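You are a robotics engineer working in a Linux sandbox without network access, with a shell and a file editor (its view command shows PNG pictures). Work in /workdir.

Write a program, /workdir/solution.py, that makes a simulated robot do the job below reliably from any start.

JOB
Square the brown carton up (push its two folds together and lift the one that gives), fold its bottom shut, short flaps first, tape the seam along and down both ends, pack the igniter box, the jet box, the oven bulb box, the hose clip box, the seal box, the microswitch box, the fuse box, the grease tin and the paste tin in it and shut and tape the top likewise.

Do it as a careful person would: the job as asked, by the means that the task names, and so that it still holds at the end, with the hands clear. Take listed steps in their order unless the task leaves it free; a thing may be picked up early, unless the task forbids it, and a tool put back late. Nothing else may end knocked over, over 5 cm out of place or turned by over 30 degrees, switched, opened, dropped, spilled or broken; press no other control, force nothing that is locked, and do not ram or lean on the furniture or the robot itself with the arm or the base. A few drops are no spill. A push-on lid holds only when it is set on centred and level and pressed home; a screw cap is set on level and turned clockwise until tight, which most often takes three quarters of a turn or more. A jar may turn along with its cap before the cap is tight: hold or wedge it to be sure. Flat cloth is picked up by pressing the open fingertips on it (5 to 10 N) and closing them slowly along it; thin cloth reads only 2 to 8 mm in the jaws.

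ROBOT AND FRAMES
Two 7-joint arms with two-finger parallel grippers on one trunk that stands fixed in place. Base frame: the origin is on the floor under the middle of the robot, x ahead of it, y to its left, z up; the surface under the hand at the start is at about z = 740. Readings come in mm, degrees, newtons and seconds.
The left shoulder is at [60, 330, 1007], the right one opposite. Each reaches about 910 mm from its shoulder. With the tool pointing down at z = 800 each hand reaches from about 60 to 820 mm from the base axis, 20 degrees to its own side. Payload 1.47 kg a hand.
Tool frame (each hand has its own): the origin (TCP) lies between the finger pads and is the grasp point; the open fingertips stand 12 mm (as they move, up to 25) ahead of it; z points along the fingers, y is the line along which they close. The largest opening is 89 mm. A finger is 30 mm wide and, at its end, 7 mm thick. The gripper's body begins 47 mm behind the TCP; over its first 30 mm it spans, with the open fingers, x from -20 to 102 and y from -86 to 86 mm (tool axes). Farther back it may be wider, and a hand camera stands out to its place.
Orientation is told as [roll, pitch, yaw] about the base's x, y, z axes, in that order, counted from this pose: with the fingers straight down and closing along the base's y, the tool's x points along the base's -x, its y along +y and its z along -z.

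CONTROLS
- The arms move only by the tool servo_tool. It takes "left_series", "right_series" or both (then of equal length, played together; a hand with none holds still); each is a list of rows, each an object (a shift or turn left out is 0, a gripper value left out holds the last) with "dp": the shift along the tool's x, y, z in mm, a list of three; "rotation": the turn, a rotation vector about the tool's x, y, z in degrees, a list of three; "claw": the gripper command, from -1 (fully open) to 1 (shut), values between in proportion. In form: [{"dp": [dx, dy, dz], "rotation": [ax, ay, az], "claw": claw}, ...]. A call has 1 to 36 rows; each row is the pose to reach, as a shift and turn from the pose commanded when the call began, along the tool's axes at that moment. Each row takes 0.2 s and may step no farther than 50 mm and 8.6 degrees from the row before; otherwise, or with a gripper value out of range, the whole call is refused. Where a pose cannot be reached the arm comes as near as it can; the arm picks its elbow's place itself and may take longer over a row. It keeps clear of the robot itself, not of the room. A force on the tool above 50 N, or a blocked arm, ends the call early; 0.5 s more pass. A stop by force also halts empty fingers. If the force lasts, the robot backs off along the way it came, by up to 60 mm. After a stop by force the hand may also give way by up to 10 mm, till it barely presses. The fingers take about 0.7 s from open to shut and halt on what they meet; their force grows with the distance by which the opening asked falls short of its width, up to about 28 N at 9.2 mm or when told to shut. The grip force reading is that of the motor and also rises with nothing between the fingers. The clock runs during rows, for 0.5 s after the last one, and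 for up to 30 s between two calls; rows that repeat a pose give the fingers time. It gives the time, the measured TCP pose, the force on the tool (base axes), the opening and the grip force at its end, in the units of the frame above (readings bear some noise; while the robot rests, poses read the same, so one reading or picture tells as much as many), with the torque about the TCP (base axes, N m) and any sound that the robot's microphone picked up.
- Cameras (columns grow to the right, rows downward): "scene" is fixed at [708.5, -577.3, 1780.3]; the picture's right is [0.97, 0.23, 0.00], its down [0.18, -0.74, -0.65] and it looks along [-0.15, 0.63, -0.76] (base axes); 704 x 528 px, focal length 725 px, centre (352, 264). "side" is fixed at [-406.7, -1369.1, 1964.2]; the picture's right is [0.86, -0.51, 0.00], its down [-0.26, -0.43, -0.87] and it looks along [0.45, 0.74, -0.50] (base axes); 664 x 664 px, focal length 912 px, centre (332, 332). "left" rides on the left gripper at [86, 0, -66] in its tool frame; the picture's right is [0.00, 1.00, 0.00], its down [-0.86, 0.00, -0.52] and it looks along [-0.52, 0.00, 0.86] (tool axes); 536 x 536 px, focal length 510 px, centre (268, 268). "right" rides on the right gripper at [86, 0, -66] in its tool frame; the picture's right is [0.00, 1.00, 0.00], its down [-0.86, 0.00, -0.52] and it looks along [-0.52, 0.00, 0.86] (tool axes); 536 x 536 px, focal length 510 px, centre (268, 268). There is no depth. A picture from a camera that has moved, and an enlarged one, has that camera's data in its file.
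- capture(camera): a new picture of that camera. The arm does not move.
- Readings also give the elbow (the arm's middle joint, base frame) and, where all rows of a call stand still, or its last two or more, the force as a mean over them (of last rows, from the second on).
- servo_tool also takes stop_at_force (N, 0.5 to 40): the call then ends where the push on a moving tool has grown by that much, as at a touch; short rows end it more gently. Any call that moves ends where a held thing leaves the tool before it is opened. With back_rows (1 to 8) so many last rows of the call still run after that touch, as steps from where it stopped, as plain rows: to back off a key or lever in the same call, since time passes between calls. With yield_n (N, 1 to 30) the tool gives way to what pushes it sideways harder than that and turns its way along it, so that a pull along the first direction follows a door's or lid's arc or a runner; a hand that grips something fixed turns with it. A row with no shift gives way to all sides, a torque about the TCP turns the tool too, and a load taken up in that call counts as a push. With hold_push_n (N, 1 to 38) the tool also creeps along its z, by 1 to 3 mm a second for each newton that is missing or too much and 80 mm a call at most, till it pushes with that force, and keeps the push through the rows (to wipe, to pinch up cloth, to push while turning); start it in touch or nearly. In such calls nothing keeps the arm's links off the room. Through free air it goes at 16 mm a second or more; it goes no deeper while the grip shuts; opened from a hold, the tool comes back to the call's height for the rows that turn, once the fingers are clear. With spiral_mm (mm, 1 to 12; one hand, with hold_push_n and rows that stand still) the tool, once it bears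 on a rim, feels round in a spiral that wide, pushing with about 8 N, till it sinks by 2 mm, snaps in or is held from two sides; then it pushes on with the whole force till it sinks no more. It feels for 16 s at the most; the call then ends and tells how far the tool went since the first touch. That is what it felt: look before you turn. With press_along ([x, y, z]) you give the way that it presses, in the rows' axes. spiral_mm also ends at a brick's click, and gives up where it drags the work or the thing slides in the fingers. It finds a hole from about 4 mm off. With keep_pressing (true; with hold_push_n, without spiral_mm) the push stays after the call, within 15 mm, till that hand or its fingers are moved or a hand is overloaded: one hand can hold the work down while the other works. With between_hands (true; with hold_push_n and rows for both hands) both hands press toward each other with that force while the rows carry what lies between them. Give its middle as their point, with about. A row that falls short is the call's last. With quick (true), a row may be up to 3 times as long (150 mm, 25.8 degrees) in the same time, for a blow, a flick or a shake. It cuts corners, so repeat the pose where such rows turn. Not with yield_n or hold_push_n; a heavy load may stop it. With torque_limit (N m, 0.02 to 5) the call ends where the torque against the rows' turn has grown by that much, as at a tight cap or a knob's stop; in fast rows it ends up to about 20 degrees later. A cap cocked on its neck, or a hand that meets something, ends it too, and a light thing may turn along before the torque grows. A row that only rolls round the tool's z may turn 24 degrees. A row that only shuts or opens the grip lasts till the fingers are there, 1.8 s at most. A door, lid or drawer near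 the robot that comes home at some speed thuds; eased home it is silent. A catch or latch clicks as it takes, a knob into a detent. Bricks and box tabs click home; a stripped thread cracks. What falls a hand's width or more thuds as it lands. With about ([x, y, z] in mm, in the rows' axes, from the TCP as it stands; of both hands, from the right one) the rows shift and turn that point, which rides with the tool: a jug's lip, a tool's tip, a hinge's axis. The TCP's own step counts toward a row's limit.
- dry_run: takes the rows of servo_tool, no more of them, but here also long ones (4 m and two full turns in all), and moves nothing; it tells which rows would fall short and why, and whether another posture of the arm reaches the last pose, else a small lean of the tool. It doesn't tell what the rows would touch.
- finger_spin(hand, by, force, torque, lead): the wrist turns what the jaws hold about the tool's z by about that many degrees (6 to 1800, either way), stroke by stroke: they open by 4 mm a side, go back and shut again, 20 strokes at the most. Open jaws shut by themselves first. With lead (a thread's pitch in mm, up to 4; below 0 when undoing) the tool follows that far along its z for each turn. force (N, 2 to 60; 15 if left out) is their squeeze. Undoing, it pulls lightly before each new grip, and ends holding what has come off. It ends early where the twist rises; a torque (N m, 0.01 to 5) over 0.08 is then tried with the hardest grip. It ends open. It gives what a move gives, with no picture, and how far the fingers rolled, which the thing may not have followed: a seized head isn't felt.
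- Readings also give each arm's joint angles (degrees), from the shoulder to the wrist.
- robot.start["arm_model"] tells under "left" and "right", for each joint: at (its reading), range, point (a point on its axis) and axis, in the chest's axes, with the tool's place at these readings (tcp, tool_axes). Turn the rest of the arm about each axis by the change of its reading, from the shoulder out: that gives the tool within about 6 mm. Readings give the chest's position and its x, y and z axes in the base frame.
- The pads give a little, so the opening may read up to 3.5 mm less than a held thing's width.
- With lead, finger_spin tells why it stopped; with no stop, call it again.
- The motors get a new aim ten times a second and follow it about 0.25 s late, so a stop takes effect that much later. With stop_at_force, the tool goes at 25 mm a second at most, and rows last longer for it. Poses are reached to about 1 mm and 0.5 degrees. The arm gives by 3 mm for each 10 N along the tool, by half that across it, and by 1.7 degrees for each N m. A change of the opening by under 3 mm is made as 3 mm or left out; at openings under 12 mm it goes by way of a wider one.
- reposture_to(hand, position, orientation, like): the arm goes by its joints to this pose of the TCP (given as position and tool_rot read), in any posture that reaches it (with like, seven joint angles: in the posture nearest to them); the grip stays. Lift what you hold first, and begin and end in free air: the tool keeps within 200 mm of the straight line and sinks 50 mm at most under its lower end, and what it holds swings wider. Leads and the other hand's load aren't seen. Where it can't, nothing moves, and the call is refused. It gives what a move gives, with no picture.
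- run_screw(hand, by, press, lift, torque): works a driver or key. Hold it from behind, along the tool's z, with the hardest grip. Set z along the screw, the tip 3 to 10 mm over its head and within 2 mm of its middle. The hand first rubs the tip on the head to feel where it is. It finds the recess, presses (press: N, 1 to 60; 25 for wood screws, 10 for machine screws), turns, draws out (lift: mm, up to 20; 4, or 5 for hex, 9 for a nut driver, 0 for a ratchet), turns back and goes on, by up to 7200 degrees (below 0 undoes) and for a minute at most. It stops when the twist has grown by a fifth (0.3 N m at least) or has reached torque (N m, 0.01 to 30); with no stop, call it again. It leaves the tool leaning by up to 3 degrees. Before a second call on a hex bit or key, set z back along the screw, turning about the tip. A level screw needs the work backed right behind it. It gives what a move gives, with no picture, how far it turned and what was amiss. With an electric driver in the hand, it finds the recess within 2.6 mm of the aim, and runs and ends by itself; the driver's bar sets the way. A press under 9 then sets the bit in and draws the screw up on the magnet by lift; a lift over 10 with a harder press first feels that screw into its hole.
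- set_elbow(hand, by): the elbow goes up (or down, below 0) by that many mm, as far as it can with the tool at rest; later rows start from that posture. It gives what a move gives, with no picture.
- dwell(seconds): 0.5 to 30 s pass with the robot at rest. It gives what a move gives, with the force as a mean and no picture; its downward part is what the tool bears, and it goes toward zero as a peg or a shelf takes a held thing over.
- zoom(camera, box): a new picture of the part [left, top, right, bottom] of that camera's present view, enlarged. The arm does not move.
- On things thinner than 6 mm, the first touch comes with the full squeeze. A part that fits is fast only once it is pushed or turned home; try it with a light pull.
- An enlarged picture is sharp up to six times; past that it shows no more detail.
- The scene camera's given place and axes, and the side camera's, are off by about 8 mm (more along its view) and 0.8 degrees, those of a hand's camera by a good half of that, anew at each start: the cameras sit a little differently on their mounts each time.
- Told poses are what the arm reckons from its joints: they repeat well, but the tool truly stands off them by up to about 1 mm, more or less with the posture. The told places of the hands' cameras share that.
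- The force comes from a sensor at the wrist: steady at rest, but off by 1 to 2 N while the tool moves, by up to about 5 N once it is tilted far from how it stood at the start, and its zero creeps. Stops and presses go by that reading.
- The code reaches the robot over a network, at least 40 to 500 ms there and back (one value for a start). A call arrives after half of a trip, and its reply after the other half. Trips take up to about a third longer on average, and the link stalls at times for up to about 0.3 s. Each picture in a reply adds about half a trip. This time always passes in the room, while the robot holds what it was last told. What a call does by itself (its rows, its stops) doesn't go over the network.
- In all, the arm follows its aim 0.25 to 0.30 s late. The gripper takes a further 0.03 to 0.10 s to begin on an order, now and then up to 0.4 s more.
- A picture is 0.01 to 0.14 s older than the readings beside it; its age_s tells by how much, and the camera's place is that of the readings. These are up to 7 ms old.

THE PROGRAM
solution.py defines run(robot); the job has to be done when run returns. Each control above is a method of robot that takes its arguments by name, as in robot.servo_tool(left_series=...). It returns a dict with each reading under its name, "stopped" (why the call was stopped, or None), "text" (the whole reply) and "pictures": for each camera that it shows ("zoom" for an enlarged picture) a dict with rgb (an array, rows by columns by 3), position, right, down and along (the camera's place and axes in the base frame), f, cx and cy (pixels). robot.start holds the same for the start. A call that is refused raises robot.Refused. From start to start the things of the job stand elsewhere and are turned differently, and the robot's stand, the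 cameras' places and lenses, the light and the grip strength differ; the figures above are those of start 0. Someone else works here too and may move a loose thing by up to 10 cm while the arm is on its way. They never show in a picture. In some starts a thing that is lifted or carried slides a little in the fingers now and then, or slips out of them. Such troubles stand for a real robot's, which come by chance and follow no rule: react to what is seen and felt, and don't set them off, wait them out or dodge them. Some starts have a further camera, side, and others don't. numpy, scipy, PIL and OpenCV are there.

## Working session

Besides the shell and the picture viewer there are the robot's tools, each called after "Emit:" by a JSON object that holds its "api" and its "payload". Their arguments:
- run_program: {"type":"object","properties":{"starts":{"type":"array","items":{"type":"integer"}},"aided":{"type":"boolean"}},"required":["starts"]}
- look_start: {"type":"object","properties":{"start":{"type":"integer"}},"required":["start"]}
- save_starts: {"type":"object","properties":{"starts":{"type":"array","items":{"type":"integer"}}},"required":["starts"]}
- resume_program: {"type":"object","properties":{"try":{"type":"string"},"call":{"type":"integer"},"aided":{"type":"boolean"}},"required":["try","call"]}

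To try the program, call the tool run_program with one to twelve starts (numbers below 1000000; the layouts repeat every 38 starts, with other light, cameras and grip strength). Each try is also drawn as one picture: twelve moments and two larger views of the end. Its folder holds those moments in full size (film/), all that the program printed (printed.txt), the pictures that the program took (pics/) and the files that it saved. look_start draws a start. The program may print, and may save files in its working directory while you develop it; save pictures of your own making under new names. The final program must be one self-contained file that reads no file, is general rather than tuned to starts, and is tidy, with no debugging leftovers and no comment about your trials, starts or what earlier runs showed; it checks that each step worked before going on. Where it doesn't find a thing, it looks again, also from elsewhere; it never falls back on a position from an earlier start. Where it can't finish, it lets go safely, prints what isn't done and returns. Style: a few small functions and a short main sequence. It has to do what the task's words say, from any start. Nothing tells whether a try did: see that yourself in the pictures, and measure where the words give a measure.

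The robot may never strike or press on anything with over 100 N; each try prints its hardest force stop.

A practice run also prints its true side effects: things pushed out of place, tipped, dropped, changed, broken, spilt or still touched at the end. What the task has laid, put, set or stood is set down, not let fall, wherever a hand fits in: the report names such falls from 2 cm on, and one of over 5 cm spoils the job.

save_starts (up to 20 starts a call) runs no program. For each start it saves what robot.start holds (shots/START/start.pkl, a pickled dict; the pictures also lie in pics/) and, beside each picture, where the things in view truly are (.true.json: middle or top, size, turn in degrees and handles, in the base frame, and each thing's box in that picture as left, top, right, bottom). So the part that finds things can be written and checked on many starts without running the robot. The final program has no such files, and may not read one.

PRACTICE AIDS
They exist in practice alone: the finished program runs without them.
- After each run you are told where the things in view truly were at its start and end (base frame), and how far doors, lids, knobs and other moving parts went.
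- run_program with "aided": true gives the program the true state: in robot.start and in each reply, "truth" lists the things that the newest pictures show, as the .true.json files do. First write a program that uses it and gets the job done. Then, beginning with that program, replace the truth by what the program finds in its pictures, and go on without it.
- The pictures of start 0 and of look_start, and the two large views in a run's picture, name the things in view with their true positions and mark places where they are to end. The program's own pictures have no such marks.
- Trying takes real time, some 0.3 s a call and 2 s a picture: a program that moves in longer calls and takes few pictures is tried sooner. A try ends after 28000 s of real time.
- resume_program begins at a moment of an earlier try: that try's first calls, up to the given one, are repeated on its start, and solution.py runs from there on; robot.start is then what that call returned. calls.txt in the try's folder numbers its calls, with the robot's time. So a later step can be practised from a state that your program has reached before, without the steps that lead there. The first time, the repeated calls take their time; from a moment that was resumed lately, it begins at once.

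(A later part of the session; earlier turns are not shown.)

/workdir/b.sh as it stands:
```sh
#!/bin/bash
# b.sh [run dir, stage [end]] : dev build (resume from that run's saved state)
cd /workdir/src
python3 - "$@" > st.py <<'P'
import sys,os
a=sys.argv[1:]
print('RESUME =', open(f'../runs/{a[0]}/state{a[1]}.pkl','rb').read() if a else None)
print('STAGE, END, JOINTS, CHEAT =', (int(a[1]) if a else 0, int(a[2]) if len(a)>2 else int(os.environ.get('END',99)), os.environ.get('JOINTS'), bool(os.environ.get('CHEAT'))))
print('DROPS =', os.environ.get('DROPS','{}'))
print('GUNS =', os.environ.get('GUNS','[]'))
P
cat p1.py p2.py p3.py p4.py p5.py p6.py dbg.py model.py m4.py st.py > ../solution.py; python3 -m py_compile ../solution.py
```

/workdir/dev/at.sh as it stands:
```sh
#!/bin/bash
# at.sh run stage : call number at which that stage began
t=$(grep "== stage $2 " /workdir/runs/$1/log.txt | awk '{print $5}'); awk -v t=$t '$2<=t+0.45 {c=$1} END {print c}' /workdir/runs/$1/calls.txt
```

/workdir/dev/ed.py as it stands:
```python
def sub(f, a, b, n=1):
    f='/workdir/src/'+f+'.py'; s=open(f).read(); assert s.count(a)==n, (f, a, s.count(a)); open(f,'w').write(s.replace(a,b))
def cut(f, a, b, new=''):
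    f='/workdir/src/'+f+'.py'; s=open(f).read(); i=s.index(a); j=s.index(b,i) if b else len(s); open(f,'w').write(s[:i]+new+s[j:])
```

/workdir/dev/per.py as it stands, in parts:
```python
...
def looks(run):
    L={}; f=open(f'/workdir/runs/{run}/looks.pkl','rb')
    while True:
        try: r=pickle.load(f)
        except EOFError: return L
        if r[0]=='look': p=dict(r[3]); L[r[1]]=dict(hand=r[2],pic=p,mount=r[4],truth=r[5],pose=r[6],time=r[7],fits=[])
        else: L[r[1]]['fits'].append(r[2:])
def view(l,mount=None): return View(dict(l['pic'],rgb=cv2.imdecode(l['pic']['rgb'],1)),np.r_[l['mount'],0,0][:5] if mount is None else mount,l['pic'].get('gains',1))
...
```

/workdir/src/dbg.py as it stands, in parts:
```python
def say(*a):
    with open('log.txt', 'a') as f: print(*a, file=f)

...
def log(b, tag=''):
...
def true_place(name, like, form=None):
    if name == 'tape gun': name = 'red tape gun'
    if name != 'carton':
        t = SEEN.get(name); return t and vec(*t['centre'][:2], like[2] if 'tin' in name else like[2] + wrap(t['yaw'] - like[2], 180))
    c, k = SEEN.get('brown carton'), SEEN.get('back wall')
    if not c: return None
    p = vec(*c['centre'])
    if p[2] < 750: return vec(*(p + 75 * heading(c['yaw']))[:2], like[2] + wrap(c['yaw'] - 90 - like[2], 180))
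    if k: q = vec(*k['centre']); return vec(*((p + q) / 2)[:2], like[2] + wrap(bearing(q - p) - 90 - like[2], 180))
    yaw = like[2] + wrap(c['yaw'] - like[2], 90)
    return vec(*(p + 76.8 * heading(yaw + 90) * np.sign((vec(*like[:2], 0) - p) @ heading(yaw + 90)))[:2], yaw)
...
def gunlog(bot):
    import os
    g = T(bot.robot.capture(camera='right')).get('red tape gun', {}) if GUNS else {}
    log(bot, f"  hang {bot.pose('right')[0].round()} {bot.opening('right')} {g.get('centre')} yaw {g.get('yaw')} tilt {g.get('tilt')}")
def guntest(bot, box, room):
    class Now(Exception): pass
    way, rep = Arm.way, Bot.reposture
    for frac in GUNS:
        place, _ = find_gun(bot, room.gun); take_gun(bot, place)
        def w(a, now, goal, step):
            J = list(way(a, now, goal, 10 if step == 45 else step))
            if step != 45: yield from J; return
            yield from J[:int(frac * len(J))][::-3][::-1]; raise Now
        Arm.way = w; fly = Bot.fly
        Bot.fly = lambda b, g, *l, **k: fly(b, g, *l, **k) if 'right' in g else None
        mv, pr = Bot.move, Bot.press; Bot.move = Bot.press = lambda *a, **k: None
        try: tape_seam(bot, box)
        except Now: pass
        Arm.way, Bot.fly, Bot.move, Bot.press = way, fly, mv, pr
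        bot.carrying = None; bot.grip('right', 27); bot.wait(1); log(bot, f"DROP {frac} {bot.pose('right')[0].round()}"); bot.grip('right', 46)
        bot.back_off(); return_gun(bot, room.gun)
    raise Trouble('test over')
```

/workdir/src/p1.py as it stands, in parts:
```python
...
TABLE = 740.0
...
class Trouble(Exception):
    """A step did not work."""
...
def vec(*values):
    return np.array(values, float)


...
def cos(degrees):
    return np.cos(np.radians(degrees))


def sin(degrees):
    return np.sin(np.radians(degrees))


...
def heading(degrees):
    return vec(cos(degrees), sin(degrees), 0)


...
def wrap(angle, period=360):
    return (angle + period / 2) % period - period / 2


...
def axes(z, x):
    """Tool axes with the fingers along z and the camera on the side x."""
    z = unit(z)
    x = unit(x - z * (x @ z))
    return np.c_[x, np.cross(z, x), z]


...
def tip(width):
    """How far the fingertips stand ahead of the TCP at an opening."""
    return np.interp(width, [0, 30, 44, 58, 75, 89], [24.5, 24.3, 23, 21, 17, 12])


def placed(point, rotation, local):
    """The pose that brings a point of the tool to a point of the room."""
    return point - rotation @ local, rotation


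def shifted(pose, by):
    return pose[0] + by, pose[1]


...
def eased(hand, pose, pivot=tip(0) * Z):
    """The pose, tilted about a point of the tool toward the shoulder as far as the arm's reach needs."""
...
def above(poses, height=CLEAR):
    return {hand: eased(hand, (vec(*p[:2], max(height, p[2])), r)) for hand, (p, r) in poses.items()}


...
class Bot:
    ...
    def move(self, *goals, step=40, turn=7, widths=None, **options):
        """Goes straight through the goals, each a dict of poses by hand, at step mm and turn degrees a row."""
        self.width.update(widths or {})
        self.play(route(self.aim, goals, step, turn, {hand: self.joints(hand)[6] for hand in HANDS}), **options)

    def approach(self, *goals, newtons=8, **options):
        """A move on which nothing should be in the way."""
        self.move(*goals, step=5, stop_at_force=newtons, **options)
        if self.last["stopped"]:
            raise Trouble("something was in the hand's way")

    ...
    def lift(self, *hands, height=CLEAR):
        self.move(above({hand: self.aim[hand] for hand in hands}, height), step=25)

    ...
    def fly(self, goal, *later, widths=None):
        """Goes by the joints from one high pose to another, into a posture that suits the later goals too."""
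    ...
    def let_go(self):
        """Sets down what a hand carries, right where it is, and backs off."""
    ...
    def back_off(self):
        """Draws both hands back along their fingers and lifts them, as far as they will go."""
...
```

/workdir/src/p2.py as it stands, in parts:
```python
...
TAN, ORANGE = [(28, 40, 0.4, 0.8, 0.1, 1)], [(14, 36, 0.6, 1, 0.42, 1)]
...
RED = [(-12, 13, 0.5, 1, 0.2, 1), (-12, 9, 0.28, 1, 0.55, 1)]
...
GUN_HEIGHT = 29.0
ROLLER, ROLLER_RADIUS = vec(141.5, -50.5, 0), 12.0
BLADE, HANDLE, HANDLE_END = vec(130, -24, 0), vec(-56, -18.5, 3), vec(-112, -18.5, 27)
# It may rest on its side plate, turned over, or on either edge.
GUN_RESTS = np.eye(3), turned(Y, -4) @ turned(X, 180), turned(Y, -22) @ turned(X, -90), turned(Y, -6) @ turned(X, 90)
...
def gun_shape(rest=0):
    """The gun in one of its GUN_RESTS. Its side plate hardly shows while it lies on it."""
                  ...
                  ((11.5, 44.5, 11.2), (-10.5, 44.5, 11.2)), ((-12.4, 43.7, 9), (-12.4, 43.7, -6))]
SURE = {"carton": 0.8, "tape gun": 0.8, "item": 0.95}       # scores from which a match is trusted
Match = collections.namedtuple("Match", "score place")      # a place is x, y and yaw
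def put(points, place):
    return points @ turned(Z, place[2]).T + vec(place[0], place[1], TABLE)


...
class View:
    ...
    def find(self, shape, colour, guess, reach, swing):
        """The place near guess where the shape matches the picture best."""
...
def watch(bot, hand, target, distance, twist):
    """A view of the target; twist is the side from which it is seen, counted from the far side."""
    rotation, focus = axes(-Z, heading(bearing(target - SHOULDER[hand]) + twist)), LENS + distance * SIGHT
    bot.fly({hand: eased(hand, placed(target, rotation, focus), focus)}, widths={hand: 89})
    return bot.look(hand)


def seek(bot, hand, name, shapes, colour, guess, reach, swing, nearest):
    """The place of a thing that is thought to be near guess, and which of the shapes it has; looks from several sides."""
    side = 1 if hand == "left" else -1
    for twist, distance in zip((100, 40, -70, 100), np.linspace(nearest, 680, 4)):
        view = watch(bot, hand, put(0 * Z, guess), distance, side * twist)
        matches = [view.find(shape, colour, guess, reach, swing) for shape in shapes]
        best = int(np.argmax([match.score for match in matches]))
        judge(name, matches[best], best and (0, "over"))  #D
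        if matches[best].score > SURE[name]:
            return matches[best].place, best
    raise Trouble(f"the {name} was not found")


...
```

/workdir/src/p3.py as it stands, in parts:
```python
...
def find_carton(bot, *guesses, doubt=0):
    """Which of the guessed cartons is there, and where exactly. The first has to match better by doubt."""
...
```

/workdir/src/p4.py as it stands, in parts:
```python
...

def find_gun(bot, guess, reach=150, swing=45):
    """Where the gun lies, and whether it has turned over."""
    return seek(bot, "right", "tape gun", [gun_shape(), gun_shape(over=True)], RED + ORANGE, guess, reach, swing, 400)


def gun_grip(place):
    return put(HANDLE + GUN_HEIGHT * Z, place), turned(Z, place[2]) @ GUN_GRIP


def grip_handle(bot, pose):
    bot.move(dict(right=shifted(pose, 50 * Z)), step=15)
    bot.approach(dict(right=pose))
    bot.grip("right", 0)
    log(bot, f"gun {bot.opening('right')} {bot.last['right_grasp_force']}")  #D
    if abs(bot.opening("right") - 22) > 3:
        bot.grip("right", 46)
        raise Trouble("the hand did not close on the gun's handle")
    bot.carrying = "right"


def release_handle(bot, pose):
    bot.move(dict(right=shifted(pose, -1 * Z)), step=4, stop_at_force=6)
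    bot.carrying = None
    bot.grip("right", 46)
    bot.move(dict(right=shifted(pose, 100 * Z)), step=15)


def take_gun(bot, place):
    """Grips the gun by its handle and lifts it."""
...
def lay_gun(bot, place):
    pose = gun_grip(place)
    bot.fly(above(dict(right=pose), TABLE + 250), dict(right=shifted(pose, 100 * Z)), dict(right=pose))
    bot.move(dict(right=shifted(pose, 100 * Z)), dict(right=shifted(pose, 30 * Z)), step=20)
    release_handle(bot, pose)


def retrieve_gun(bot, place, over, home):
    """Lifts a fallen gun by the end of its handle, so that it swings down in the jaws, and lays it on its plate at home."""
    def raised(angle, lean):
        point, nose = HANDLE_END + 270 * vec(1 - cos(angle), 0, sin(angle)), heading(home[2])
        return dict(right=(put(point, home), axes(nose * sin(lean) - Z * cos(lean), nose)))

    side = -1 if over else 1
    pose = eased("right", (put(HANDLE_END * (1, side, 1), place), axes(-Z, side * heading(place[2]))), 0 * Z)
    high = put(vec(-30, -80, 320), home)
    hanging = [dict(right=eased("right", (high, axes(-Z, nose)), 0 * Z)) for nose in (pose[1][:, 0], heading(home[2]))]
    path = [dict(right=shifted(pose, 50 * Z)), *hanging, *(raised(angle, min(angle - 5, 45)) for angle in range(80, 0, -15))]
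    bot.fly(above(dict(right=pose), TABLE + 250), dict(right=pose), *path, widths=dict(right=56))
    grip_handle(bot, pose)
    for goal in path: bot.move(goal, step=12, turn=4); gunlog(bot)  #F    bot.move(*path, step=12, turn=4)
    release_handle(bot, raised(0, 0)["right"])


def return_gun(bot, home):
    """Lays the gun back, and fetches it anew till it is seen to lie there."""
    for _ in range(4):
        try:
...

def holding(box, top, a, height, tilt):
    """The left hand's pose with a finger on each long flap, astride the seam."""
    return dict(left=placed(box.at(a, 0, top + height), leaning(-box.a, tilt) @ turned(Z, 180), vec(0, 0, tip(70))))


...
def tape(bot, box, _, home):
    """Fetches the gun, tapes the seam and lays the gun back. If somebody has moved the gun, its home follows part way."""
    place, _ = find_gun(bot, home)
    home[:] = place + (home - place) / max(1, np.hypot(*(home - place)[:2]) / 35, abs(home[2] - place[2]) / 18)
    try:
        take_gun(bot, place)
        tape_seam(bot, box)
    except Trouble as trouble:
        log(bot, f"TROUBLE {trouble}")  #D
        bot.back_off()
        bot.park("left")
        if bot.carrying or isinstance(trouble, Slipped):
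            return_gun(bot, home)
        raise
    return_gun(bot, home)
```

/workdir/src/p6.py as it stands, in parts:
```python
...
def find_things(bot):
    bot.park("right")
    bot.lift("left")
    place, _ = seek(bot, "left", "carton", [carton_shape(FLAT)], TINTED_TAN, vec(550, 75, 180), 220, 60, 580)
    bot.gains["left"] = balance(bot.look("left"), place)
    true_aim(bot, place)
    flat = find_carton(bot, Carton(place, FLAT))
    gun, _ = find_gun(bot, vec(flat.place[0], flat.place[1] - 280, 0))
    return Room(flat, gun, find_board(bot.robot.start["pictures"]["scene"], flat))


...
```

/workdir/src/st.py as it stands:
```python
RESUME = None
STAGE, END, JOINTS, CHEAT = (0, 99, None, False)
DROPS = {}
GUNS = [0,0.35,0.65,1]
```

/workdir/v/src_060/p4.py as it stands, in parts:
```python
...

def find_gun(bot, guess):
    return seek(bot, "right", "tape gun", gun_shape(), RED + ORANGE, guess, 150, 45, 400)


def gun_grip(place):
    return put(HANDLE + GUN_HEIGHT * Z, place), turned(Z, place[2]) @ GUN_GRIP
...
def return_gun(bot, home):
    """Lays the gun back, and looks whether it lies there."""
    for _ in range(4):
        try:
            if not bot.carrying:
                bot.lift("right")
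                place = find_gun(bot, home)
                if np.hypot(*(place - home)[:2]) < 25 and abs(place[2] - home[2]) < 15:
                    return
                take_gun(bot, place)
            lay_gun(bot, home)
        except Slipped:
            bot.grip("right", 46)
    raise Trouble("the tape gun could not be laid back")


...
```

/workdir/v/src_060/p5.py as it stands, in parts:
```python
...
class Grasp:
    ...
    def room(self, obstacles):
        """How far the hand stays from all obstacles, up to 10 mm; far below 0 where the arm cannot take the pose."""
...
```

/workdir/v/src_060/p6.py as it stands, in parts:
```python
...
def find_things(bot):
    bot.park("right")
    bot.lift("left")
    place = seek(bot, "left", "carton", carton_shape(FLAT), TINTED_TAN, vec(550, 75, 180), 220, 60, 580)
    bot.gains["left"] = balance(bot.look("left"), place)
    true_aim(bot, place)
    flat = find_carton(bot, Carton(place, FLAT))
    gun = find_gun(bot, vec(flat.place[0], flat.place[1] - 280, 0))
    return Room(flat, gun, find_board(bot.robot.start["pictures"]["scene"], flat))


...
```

```bash
cd /workdir/dev && python3 - <<'E'
from ed import *
sub('p2','"tape gun": 0.8, "item": 0.95}       #','"tape gun": 0.8, "fallen gun": 0.64, "item": 0.95}   #')
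sub('p2','best and (0, "over"))','best and (0, best))')
cut('p4','def find_gun(','def gun_grip(','''def find_gun(bot, guess):
    return seek(bot, "right", "tape gun", [gun_shape()], RED + ORANGE, guess, 150, 45, 400)[0]


''')
sub('p6','gun, _ = find_gun','gun = find_gun')
sub('p4','place, _ = find_gun(bot, home)','place = find_gun(bot, home)')
cut('p4','def retrieve_gun(','def holding(','''def topple_gun(bot, place, rest):
    """Pushes a gun that stands on an edge over, onto its plate."""
    roll = gun_shape(rest)[0].mean((0, 1)) + 30 * Z
    before, after = (dict(right=eased("right", placed(put(roll + way * GUN_RESTS[rest][:, 2], place), axes(-Z, X), tip(0) * Z)))
                     for way in (55, -55))
    bot.fly(above(before, TABLE + 250), before, after, widths=dict(right=0))
    bot.approach(before)
    bot.move(after, step=5, stop_at_force=10)


def retrieve_gun(bot, place, rest, home):
    """Lifts a fallen gun by the end of its handle, so that it swings down in the jaws, and lays it on its plate at home."""
    def raised(angle):
        lean, nose = min(angle, 45 * rest), heading(home[2])     # a gun that had turned over is swung past the vertical
        point = HANDLE_END + 272 * vec(1 - cos(angle), 0, sin(angle))
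        return dict(right=(put(point, home), axes(nose * sin(lean) - Z * cos(lean), nose)))

    side = -1 if rest else 1
    pose = eased("right", (put(HANDLE_END * (1, side, 1), place), axes(-Z, side * heading(place[2]))), 0 * Z)
    hanging = [dict(right=eased("right", (put(vec(-30, -80, 310), home), axes(-Z, nose)), 0 * Z))
               for nose in (pose[1][:, 0], heading(home[2]))]
    path = [above(dict(right=pose), TABLE + 290), *hanging, *map(raised, range(80, 0, -15))]
    bot.fly(above(dict(right=pose), TABLE + 250), dict(right=pose), *path, widths=dict(right=56))
    grip_handle(bot, pose)
    for goal in path: bot.move(goal, step=12, turn=4); gunlog(bot)  #F    bot.move(*path, step=12, turn=4)
    release_handle(bot, raised(0)["right"])


def recover_gun(bot, home):
    """Seeks a gun that has fallen, in whatever way it rests, and works it back toward its home."""
    place, shapes = home, [gun_shape(rest) for rest in range(len(GUN_RESTS))]
    for reach, swing, distance in ((260, 180, 560), (30, 15, 400)):
        place, rest = seek(bot, "right", "fallen gun", shapes, ORANGE, place, reach, swing, distance)
    if rest < 2:
        retrieve_gun(bot, place, rest, home)
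    else:
        topple_gun(bot, place, rest)


def return_gun(bot, home):
    """Lays the gun back, and fetches it anew till it is seen to lie there."""
    for _ in range(5):
        try:
            if bot.carrying:
                lay_gun(bot, home)
            bot.lift("right")
            if watch(bot, "right", put(0 * Z, home), 400, -100).find(gun_shape(), RED + ORANGE, home, 0, 0).score > SURE["tape gun"]:
                return
            recover_gun(bot, home)
        except Trouble as trouble:
            print(f"laying the tape gun back: {trouble}")
            log(bot, f"TROUBLE {trouble}")  #D
            bot.let_go()
    raise Trouble("the tape gun could not be laid back")


''')
s=open('/workdir/src/dbg.py').read()
s=s.replace("if name == 'tape gun':","if 'gun' in name:").replace("place, _ = find_gun(bot, room.gun)","place = find_gun(bot, room.gun)")
s=s.replace("bot.back_off(); return_gun(bot, room.gun)","bot.back_off(); return_gun(bot, room.gun); box = find_carton(bot, box)")
open('/workdir/src/dbg.py','w').write(s)
E
cat > t1.py <<'E'
from per import *
for run,n in (('060_start6',19),('060_start8',19),('060_start27',19),('060_start13',13)):
    l=looks(run)[n]; v=view(l); t=l['truth']['red tape gun']; g=vec(*t['centre'][:2],t['yaw'])
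    print(run,*['%s:%.2f'%(d,v.find(gun_shape(),RED+ORANGE,g+d,0,0).score) for d in ((0,0,0),(10,0,0),(0,10,0),(15,0,0),(0,15,0),(25,0,0),(0,25,0),(40,0,0),(0,0,8),(0,0,15),(0,0,25))])
E
python3 t1.py; bash at.sh 060_start6 2; bash at.sh 060_start8 2; bash at.sh 060_start27 2; bash at.sh 060_start13 2
```

```text
060_start6 (0, 0, 0):1.12 (10, 0, 0):1.12 (0, 10, 0):1.12 (15, 0, 0):1.12 (0, 15, 0):0.74 (25, 0, 0):0.76 (0, 25, 0):0.72 (40, 0, 0):0.61 (0, 0, 8):0.93 (0, 0, 15):0.87 (0, 0, 25):0.72
060_start8 (0, 0, 0):1.13 (10, 0, 0):1.13 (0, 10, 0):1.13 (15, 0, 0):1.11 (0, 15, 0):1.08 (25, 0, 0):0.73 (0, 25, 0):0.69 (40, 0, 0):0.49 (0, 0, 8):0.95 (0, 0, 15):0.85 (0, 0, 25):0.81
060_start27 (0, 0, 0):1.08 (10, 0, 0):1.08 (0, 10, 0):1.08 (15, 0, 0):1.04 (0, 15, 0):1.07 (25, 0, 0):0.72 (0, 25, 0):0.67 (40, 0, 0):0.60 (0, 0, 8):0.89 (0, 0, 15):0.86 (0, 0, 25):0.82
060_start13 (0, 0, 0):1.01 (10, 0, 0):1.01 (0, 10, 0):1.01 (15, 0, 0):0.87 (0, 15, 0):0.92 (25, 0, 0):0.73 (0, 25, 0):0.63 (40, 0, 0):0.56 (0, 0, 8):0.87 (0, 0, 15):0.89 (0, 0, 25):0.82
111
110
131
128
```

```bash
cd /workdir/dev && python3 - <<'E'
from ed import *
sub('p4','''            if watch(bot, "right", put(0 * Z, home), 400, -100).find(gun_shape(), RED + ORANGE, home, 0, 0).score > SURE["tape gun"]:
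''','''            view = watch(bot, "right", put(0 * Z, home), 400, -100)
            if view.find(gun_shape(), RED + ORANGE, home, 10, 5).score > SURE["tape gun"]:
''')
E
cat > gs.sh <<'E'
sed -n '/== stage 2/,$p' /workdir/runs/$1/log.txt | grep -E "DROP|TROUBLE|fallen|hang|thud" | sed -E 's/(front|back)_b=[0-9]+ ?//g; s/\([0-9, -]+\)//; s/the commanded pose.*//; s/ F [-0-9,]+ \| / F /; s/\.0//g; s/(back|left|right)_wall=[0-9]+//g;s/stops so far.*//' | awk '/hang/ {n++; if (n%8!=1 && n%8!=3 && n%8!=4 && n%8!=5) next} !/hang/ {n=0} {print}' | cut -c1-110
E
cd ..; GUNS='[0.35,0.65,1,0.2,0.5]' ./b.sh 060_start6 2 2
```

```text
(no output)
```

Emit:
{"api": "resume_program", "payload": {"try": "060_start6", "call": 111, "aided": true}}

```text
start 6: the program ran to its end; ended at 654 s after 134 calls; force stops 3, the hardest at 59 N; side effects: none; picture: runs/061_start6/film.png
truly, at the start (base frame, mm): brown carton middle [582.0, 98.0, 742.0], turned -94.0 degrees; igniter box middle [619.0, 369.0, 758.0], turned 161.0 degrees; brown carton inside top [538.0, 101.0, 818.0], turned -94.0 degrees; jet box middle [532.0, 282.0, 754.0], turned 12.0 degrees; oven bulb box middle [879.0, 381.0, 757.0], turned 74.0 degrees; hose clip box middle [609.0, 271.0, 756.0], turned 24.0 degrees; seal box middle [796.0, 102.0, 753.0], turned 130.0 degrees; microswitch box middle [694.0, 337.0, 755.0], turned 66.0 degrees; fuse box middle [778.0, 360.0, 752.0], turned -87.0 degrees; grease tin middle [828.0, 282.0, 756.0], turned -124.0 degrees; paste tin middle [710.0, 251.0, 756.0], turned 174.0 degrees; brown carton back bottom flap middle [484.0, -46.0, 751.0], turned to 0.0 degrees (shut 90.0, open 0.0); brown carton right bottom flap middle [485.0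, -81.0, 744.0], turned to -0.0 degrees (shut 90.0, open 0.0); brown carton back wall middle [572.0, -52.0, 751.0], turned to 178.0 degrees (shut 90.0, open 0.0); brown carton right wall middle [570.0, -87.0, 744.0], turned to 2.0 degrees (shut 90.0, open 0.0); brown carton front bottom flap middle [494.0, 104.0, 742.0], turned to 0.0 degrees (shut 90.0, open 0.0)
truly, at the end (base frame, mm): brown carton middle [573.0, 56.0, 866.0], turned 168.0 degrees; igniter box middle [619.0, 369.0, 758.0], turned 161.0 degrees; brown carton inside top [557.0, -19.0, 911.0], turned 168.0 degrees; jet box middle [532.0, 282.0, 754.0], turned 12.0 degrees; oven bulb box middle [879.0, 381.0, 757.0], turned 74.0 degrees; hose clip box middle [609.0, 276.0, 756.0], turned 23.0 degrees; seal box middle [796.0, 102.0, 753.0], turned 130.0 degrees; microswitch box middle [694.0, 337.0, 755.0], turned 66.0 degrees; fuse box middle [778.0, 360.0, 752.0], turned -87.0 degrees; grease tin middle [828.0, 282.0, 756.0], turned -124.0 degrees; paste tin middle [710.0, 251.0, 756.0], turned 174.0 degrees; brown carton back bottom flap middle [541.0, -64.0, 942.0], turned to 50.2 degrees (shut 90.0, open 0.0); brown carton front bottom flap middle [567.0, 28.0, 942.0], turned to 49.0 degrees (shut 90.0, open 0.0); brown carton back wall middle [534.0, -92.0, 866.0], turned to 92.6 degrees (shut 90.0, open 0.0); brown carton right bottom flap middle [482.0, -4.0, 914.0], turned to 89.2 degrees (shut 90.0, open 0.0); brown carton right wall middle [445.0, 6.0, 866.0], turned to 87.4 degrees (shut 90.0, open 0.0)
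truly, parts that move: brown carton back bottom flap turns from 90 (shut) to 0 (open) degrees: 0 at the start, 0 to 88.9 on the way, 50.2 at the end; brown carton right bottom flap turns from 90 (shut) to 0 (open) degrees: -0 at the start, -0 to 149.6 on the way, 89.2 at the end; brown carton back wall turns from 90 (shut) to 0 (open) degrees: 178 at the start, 77.5 to 178 on the way, 92.6 at the end; brown carton right wall turns from 90 (shut) to 0 (open) degrees: 2 at the start, 2 to 135 on the way, 87.4 at the end; brown carton front bottom flap turns from 90 (shut) to 0 (open) degrees: 0 at the start, 0 to 87.9 on the way, 49 at the end; brown carton left bottom flap turns from 90 (shut) to 0 (open) degrees: 0 at the start, 0 to 150.5 on the way, 90 at the end; brown carton left wall turns from 90 (shut) to 0 (open) degrees: 2 at the start, 2 to 135 on the way, 87.4 at the end; brown carton left top flap turns from 90 (shut) to 0 (open) degrees: 0 at the start, 0 to 0 on the way, -0 at the end
laying the tape gun back: the right hand could not reach its goal
laying the tape gun back: stopped in row 22 (right hand): the held thing left the tool; the commanded pose is now the measured one
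laying the tape gun back: stopped in row 12 (right hand): the force on the tool passed its limit at 56 N (the readings are from after the stop); the commanded pose is now the measured one
laying the tape gun back: stopped in row 12 (right hand): the force on the tool passed its limit at 59 N (the readings are from after the stop); the commanded pose is now the measured one
laying the tape gun back: stopped in row 11 (right hand): the force on the tool passed its limit at 50 N (the readings are from after the stop); the commanded pose is now the measured one
Stopped, because the tape gun could not be laid back. Not done: tape its bottom, turn it upright, pack it, fold its top shut, tape its top
```

```bash
cd /workdir; bash dev/gs.sh $(ls runs | tail -1) | head -70
```

```text
#293 DROP 0.35 [ 647. -317. 1026.] F -0,0,-1 
   see 5 fallen gun  0.80 [ 619. -250.  -45.]
   see 6 fallen gun  0.78 err 2.6 -2.9 -0.7
#359   hang [ 526. -180. 1030.] 22 [608, -240, 972] yaw -46 tilt 33 F -0,0,-5 
#367   hang [ 610. -366. 1050.] 22 [702, -352, 974] yaw -2 tilt 46 F 0,0,-5 
#371 TROUBLE the right hand could not reach its goal F -1,0,-4  right hand out of reach, approached as far as 
   see 8 fallen gun  0.81 [ 820. -246.  -13.]
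   see 9 fallen gun  0.78 err 1.6 -2.2 0.2
#448 TROUBLE stopped in row 22 (right hand): the held thing left the tool; 
   see 11 fallen gun  0.94 [ 737. -207.  -25.]
   see 12 fallen gun  0.81 err 1.6 -1.6 0.7
#512 TROUBLE stopped in row 12 (right hand): the force on the tool passed its limit at 56 N (the readings are 
   see 14 fallen gun  0.94 [ 737. -207.  -25.]
   see 15 fallen gun  0.81 err 1.8 -1.7 0.7
#574 TROUBLE stopped in row 12 (right hand): the force on the tool passed its limit at 59 N (the readings are 
   see 17 fallen gun  0.93 [ 737. -207.  -25.]
   see 18 fallen gun  0.81 err 1.8 -1.8 0.7
#637 TROUBLE stopped in row 11 (right hand): the force on the tool passed its limit at 50 N (the readings are 
#641 TROUBLE FINAL the tape gun could not be laid back F -0,0,-0    
```

```bash
cd /workdir/dev && python3 - <<'E'
from ed import *
sub('p2','vec(-112, -18.5, 27)','vec(-126, -18.5, GUN_HEIGHT)')
cut('p4','def retrieve_gun(','def recover_gun(','''def retrieve_gun(bot, place, over, home):
    """Takes a fallen gun by the end of its handle and drags it home. One that lies turned over is lifted till it hangs
    in the jaws, and is let down on its other side."""
    def hand(point, place, lean=0, side=1):
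        nose = side * heading(place[2])
        return dict(right=eased("right", (put(point * (1, side, 1), place), axes(nose * sin(lean) - Z * cos(lean), nose)), 0 * Z))

    start, high = hand(HANDLE_END, place, 0, -1 if over else 1), put(vec(-30, -80, 320), home)
    if over:
        path = [above(start, TABLE + 200), *(hand(320 * Z, (*high[:2], yaw)) for yaw in (place[2] + 180, home[2])),
                *(hand(HANDLE_END + 280 * vec(1 - cos(angle), 0, sin(angle)), home, min(angle, 45)) for angle in range(80, 0, -15))]
    else:
        path = [hand(HANDLE_END + 20 * Z, on_the_way) for on_the_way in np.linspace(place, (*home[:2], place[2] + wrap(home[2] - place[2])), 8)]
    bot.fly(above(start, TABLE + 250), start, *path, widths=dict(right=56))
    grip_handle(bot, start["right"])
    for goal in path: bot.move(goal, step=12, turn=4); gunlog(bot)  #F    bot.move(*path, step=12, turn=4)
    release_handle(bot, hand(HANDLE_END, home)["right"])


''')
sub('p4','''    bot.move(dict(right=shifted(pose, 50 * Z)), step=15)
    bot.approach(dict(right=pose))
''','''    bot.approach(dict(right=shifted(pose, 50 * Z)), dict(right=pose))
''')
E
cd ..; GUNS='[0.35,0.65,1,0.2,0.5]' ./b.sh 060_start6 2 2
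```

```text
(no output)
```

Emit:
{"api": "resume_program", "payload": {"try": "060_start6", "call": 111, "aided": true}}

```text
start 6: the program crashed; ended at 443 s after 83 calls; force stops 0; side effects: none; picture: runs/062_start6/film.png
truly, at the start (base frame, mm): brown carton middle [582.0, 98.0, 742.0], turned -94.0 degrees; igniter box middle [619.0, 369.0, 758.0], turned 161.0 degrees; brown carton inside top [538.0, 101.0, 818.0], turned -94.0 degrees; jet box middle [532.0, 282.0, 754.0], turned 12.0 degrees; oven bulb box middle [879.0, 381.0, 757.0], turned 74.0 degrees; hose clip box middle [609.0, 271.0, 756.0], turned 24.0 degrees; seal box middle [796.0, 102.0, 753.0], turned 130.0 degrees; microswitch box middle [694.0, 337.0, 755.0], turned 66.0 degrees; fuse box middle [778.0, 360.0, 752.0], turned -87.0 degrees; grease tin middle [828.0, 282.0, 756.0], turned -124.0 degrees; paste tin middle [710.0, 251.0, 756.0], turned 174.0 degrees; brown carton back bottom flap middle [484.0, -46.0, 751.0], turned to 0.0 degrees (shut 90.0, open 0.0); brown carton right bottom flap middle [485.0, -81.0, 744.0], turned to -0.0 degrees (shut 90.0, open 0.0); brown carton back wall middle [572.0, -52.0, 751.0], turned to 178.0 degrees (shut 90.0, open 0.0); brown carton right wall middle [570.0, -87.0, 744.0], turned to 2.0 degrees (shut 90.0, open 0.0); brown carton front bottom flap middle [494.0, 104.0, 742.0], turned to 0.0 degrees (shut 90.0, open 0.0)
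truly, at the end (base frame, mm): brown carton middle [551.0, 98.0, 866.0], turned 175.0 degrees; igniter box middle [619.0, 369.0, 758.0], turned 161.0 degrees; brown carton inside top [544.0, 22.0, 911.0], turned 175.0 degrees; jet box middle [532.0, 282.0, 754.0], turned 12.0 degrees; oven bulb box middle [879.0, 381.0, 757.0], turned 74.0 degrees; hose clip box middle [609.0, 276.0, 756.0], turned 23.0 degrees; seal box middle [796.0, 102.0, 753.0], turned 130.0 degrees; microswitch box middle [694.0, 337.0, 755.0], turned 66.0 degrees; fuse box middle [778.0, 360.0, 752.0], turned -87.0 degrees; grease tin middle [828.0, 282.0, 756.0], turned -124.0 degrees; paste tin middle [710.0, 251.0, 756.0], turned 174.0 degrees; brown carton back bottom flap middle [534.0, -25.0, 942.0], turned to 49.7 degrees (shut 90.0, open 0.0); brown carton front bottom flap middle [548.0, 70.0, 942.0], turned to 49.1 degrees (shut 90.0, open 0.0); brown carton left bottom flap middle [615.0, 17.0, 913.0], turned to 90.0 degrees (shut 90.0, open 0.0); brown carton back wall middle [531.0, -54.0, 866.0], turned to 92.6 degrees (shut 90.0, open 0.0); brown carton left wall middle [652.0, 12.0, 866.0], turned to 87.4 degrees (shut 90.0, open 0.0)
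truly, parts that move: brown carton back bottom flap turns from 90 (shut) to 0 (open) degrees: 0 at the start, 0 to 49.9 on the way, 49.7 at the end; brown carton right bottom flap turns from 90 (shut) to 0 (open) degrees: -0 at the start, -0 to 89.5 on the way, 89.4 at the end; brown carton back wall turns from 90 (shut) to 0 (open) degrees: 178 at the start, 91 to 178 on the way, 92.6 at the end; brown carton right wall turns from 90 (shut) to 0 (open) degrees: 2 at the start, 2 to 2 on the way, 2 at the end; brown carton front bottom flap turns from 90 (shut) to 0 (open) degrees: 0 at the start, 0 to 49.3 on the way, 49.1 at the end; brown carton left bottom flap turns from 90 (shut) to 0 (open) degrees: 90 at the start, 90 to 90 on the way, 90 at the end; brown carton left wall turns from 90 (shut) to 0 (open) degrees: 89 at the start, 87.4 to 89 on the way, 87.4 at the end; brown carton back top flap turns from 90 (shut) to 0 (open) degrees: 0.1 at the start, -1.3 to 0.1 on the way, -1.3 at the end
Stopped, because stopped (right hand): the held thing left the tool; the commanded pose is now the measured one. Not done: tape its bottom, turn it upright, pack it, fold its top shut, tape its top
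Traceback (most recent call last):
  File "solution.py", line 1537, in run
    bot.park(*HANDS)
    ~~~~~~~~^^^^^^^^
  File "solution.py", line 394, in park
    self.fly({hand: (vec(450, 300 if hand == "left" else -330, CLEAR + 40), axes(-Z, X)) for hand in hands})
    ~~~~~~~~^^^^^^^^^^^^^^^^^^^^^^^^^^^^^^^^^^^^^^^^^^^^^^^^^^^^^^^^^^^^^^^^^^^^^^^^^^^^^^^^^^^^^^^^^^^^^^^^
  File "solution.py", line 1620, in <lambda>
    Bot.fly = lambda b, g, *l, **k: fly(b, g, *l, **k) if 'right' in g else None
                                    ~~~^^^^^^^^^^^^^^^
  File "solution.py", line 355, in fly
    for joints in arm.way(now, arm.posture(now, path, up), 45):
                  ~~~~~~~^^^^^^^^^^^^^^^^^^^^^^^^^^^^^^^^^^^^^
  File "solution.py", line 1618, in w
    yield from J[:int(frac * len(J))][::-3][::-1]; raise Now
                                                   ^^^^^^^^^
<run_path>.guntest.<locals>.Now
```

```bash
cd /workdir; bash dev/gs.sh $(ls runs | tail -1) | head -70
```

```text
#292 DROP 0.35 [ 646. -319. 1025.] F -0,-0,-1  
   see 5 fallen gun  0.93 [ 702. -136.   10.]
   see 6 fallen gun  0.78 err 1.5 -1.7 0.8
#362   hang [ 573. -135.  940.] 22 [682, -135, 851] yaw 9 tilt 142 F -0,0,-4   
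#378   hang [ 611. -366. 1060.] 22 [555, -347, 926] yaw 179 tilt 110 F -0,-1,-4 
#382   hang [ 748. -310. 1044.] 22 [802, -295, 908] yaw -3 tilt 65 F -0,-0,-5 
#385   hang [ 678. -308. 1022.] 22 [732, -292, 887] yaw -3 tilt 65 F -0,-1,-5 
#395   hang [ 519. -302.  799.] 22 [641, -289, 770] yaw -2 tilt 2 F -2,-2,9  
#440 SOUND F -0,-1,-1   ERR-r[75, 98, 101]/42  heard: thud stopped (right hand): the held thing left the tool;
#440 TROUBLE FINAL stopped (right hand): the held thing left the tool; 
```

```bash
cd /workdir && python3 - <<'E'
s=open('src/dbg.py').read()
s=s.replace("        except Now: pass\n","        except Now: pass\n        except Slipped: say('DROP real')\n")
s=s.replace("place = find_gun(bot, room.gun); take_gun(bot, place)\n","place = find_gun(bot, room.gun)\n        try: take_gun(bot, place)\n        except Slipped: say('DROP real at lift'); return_gun(bot, room.gun); continue\n")
open('src/dbg.py','w').write(s)
E
GUNS='[0.65,1,0.5,0.8,0.2]' ./b.sh
```

```text
(no output)
```

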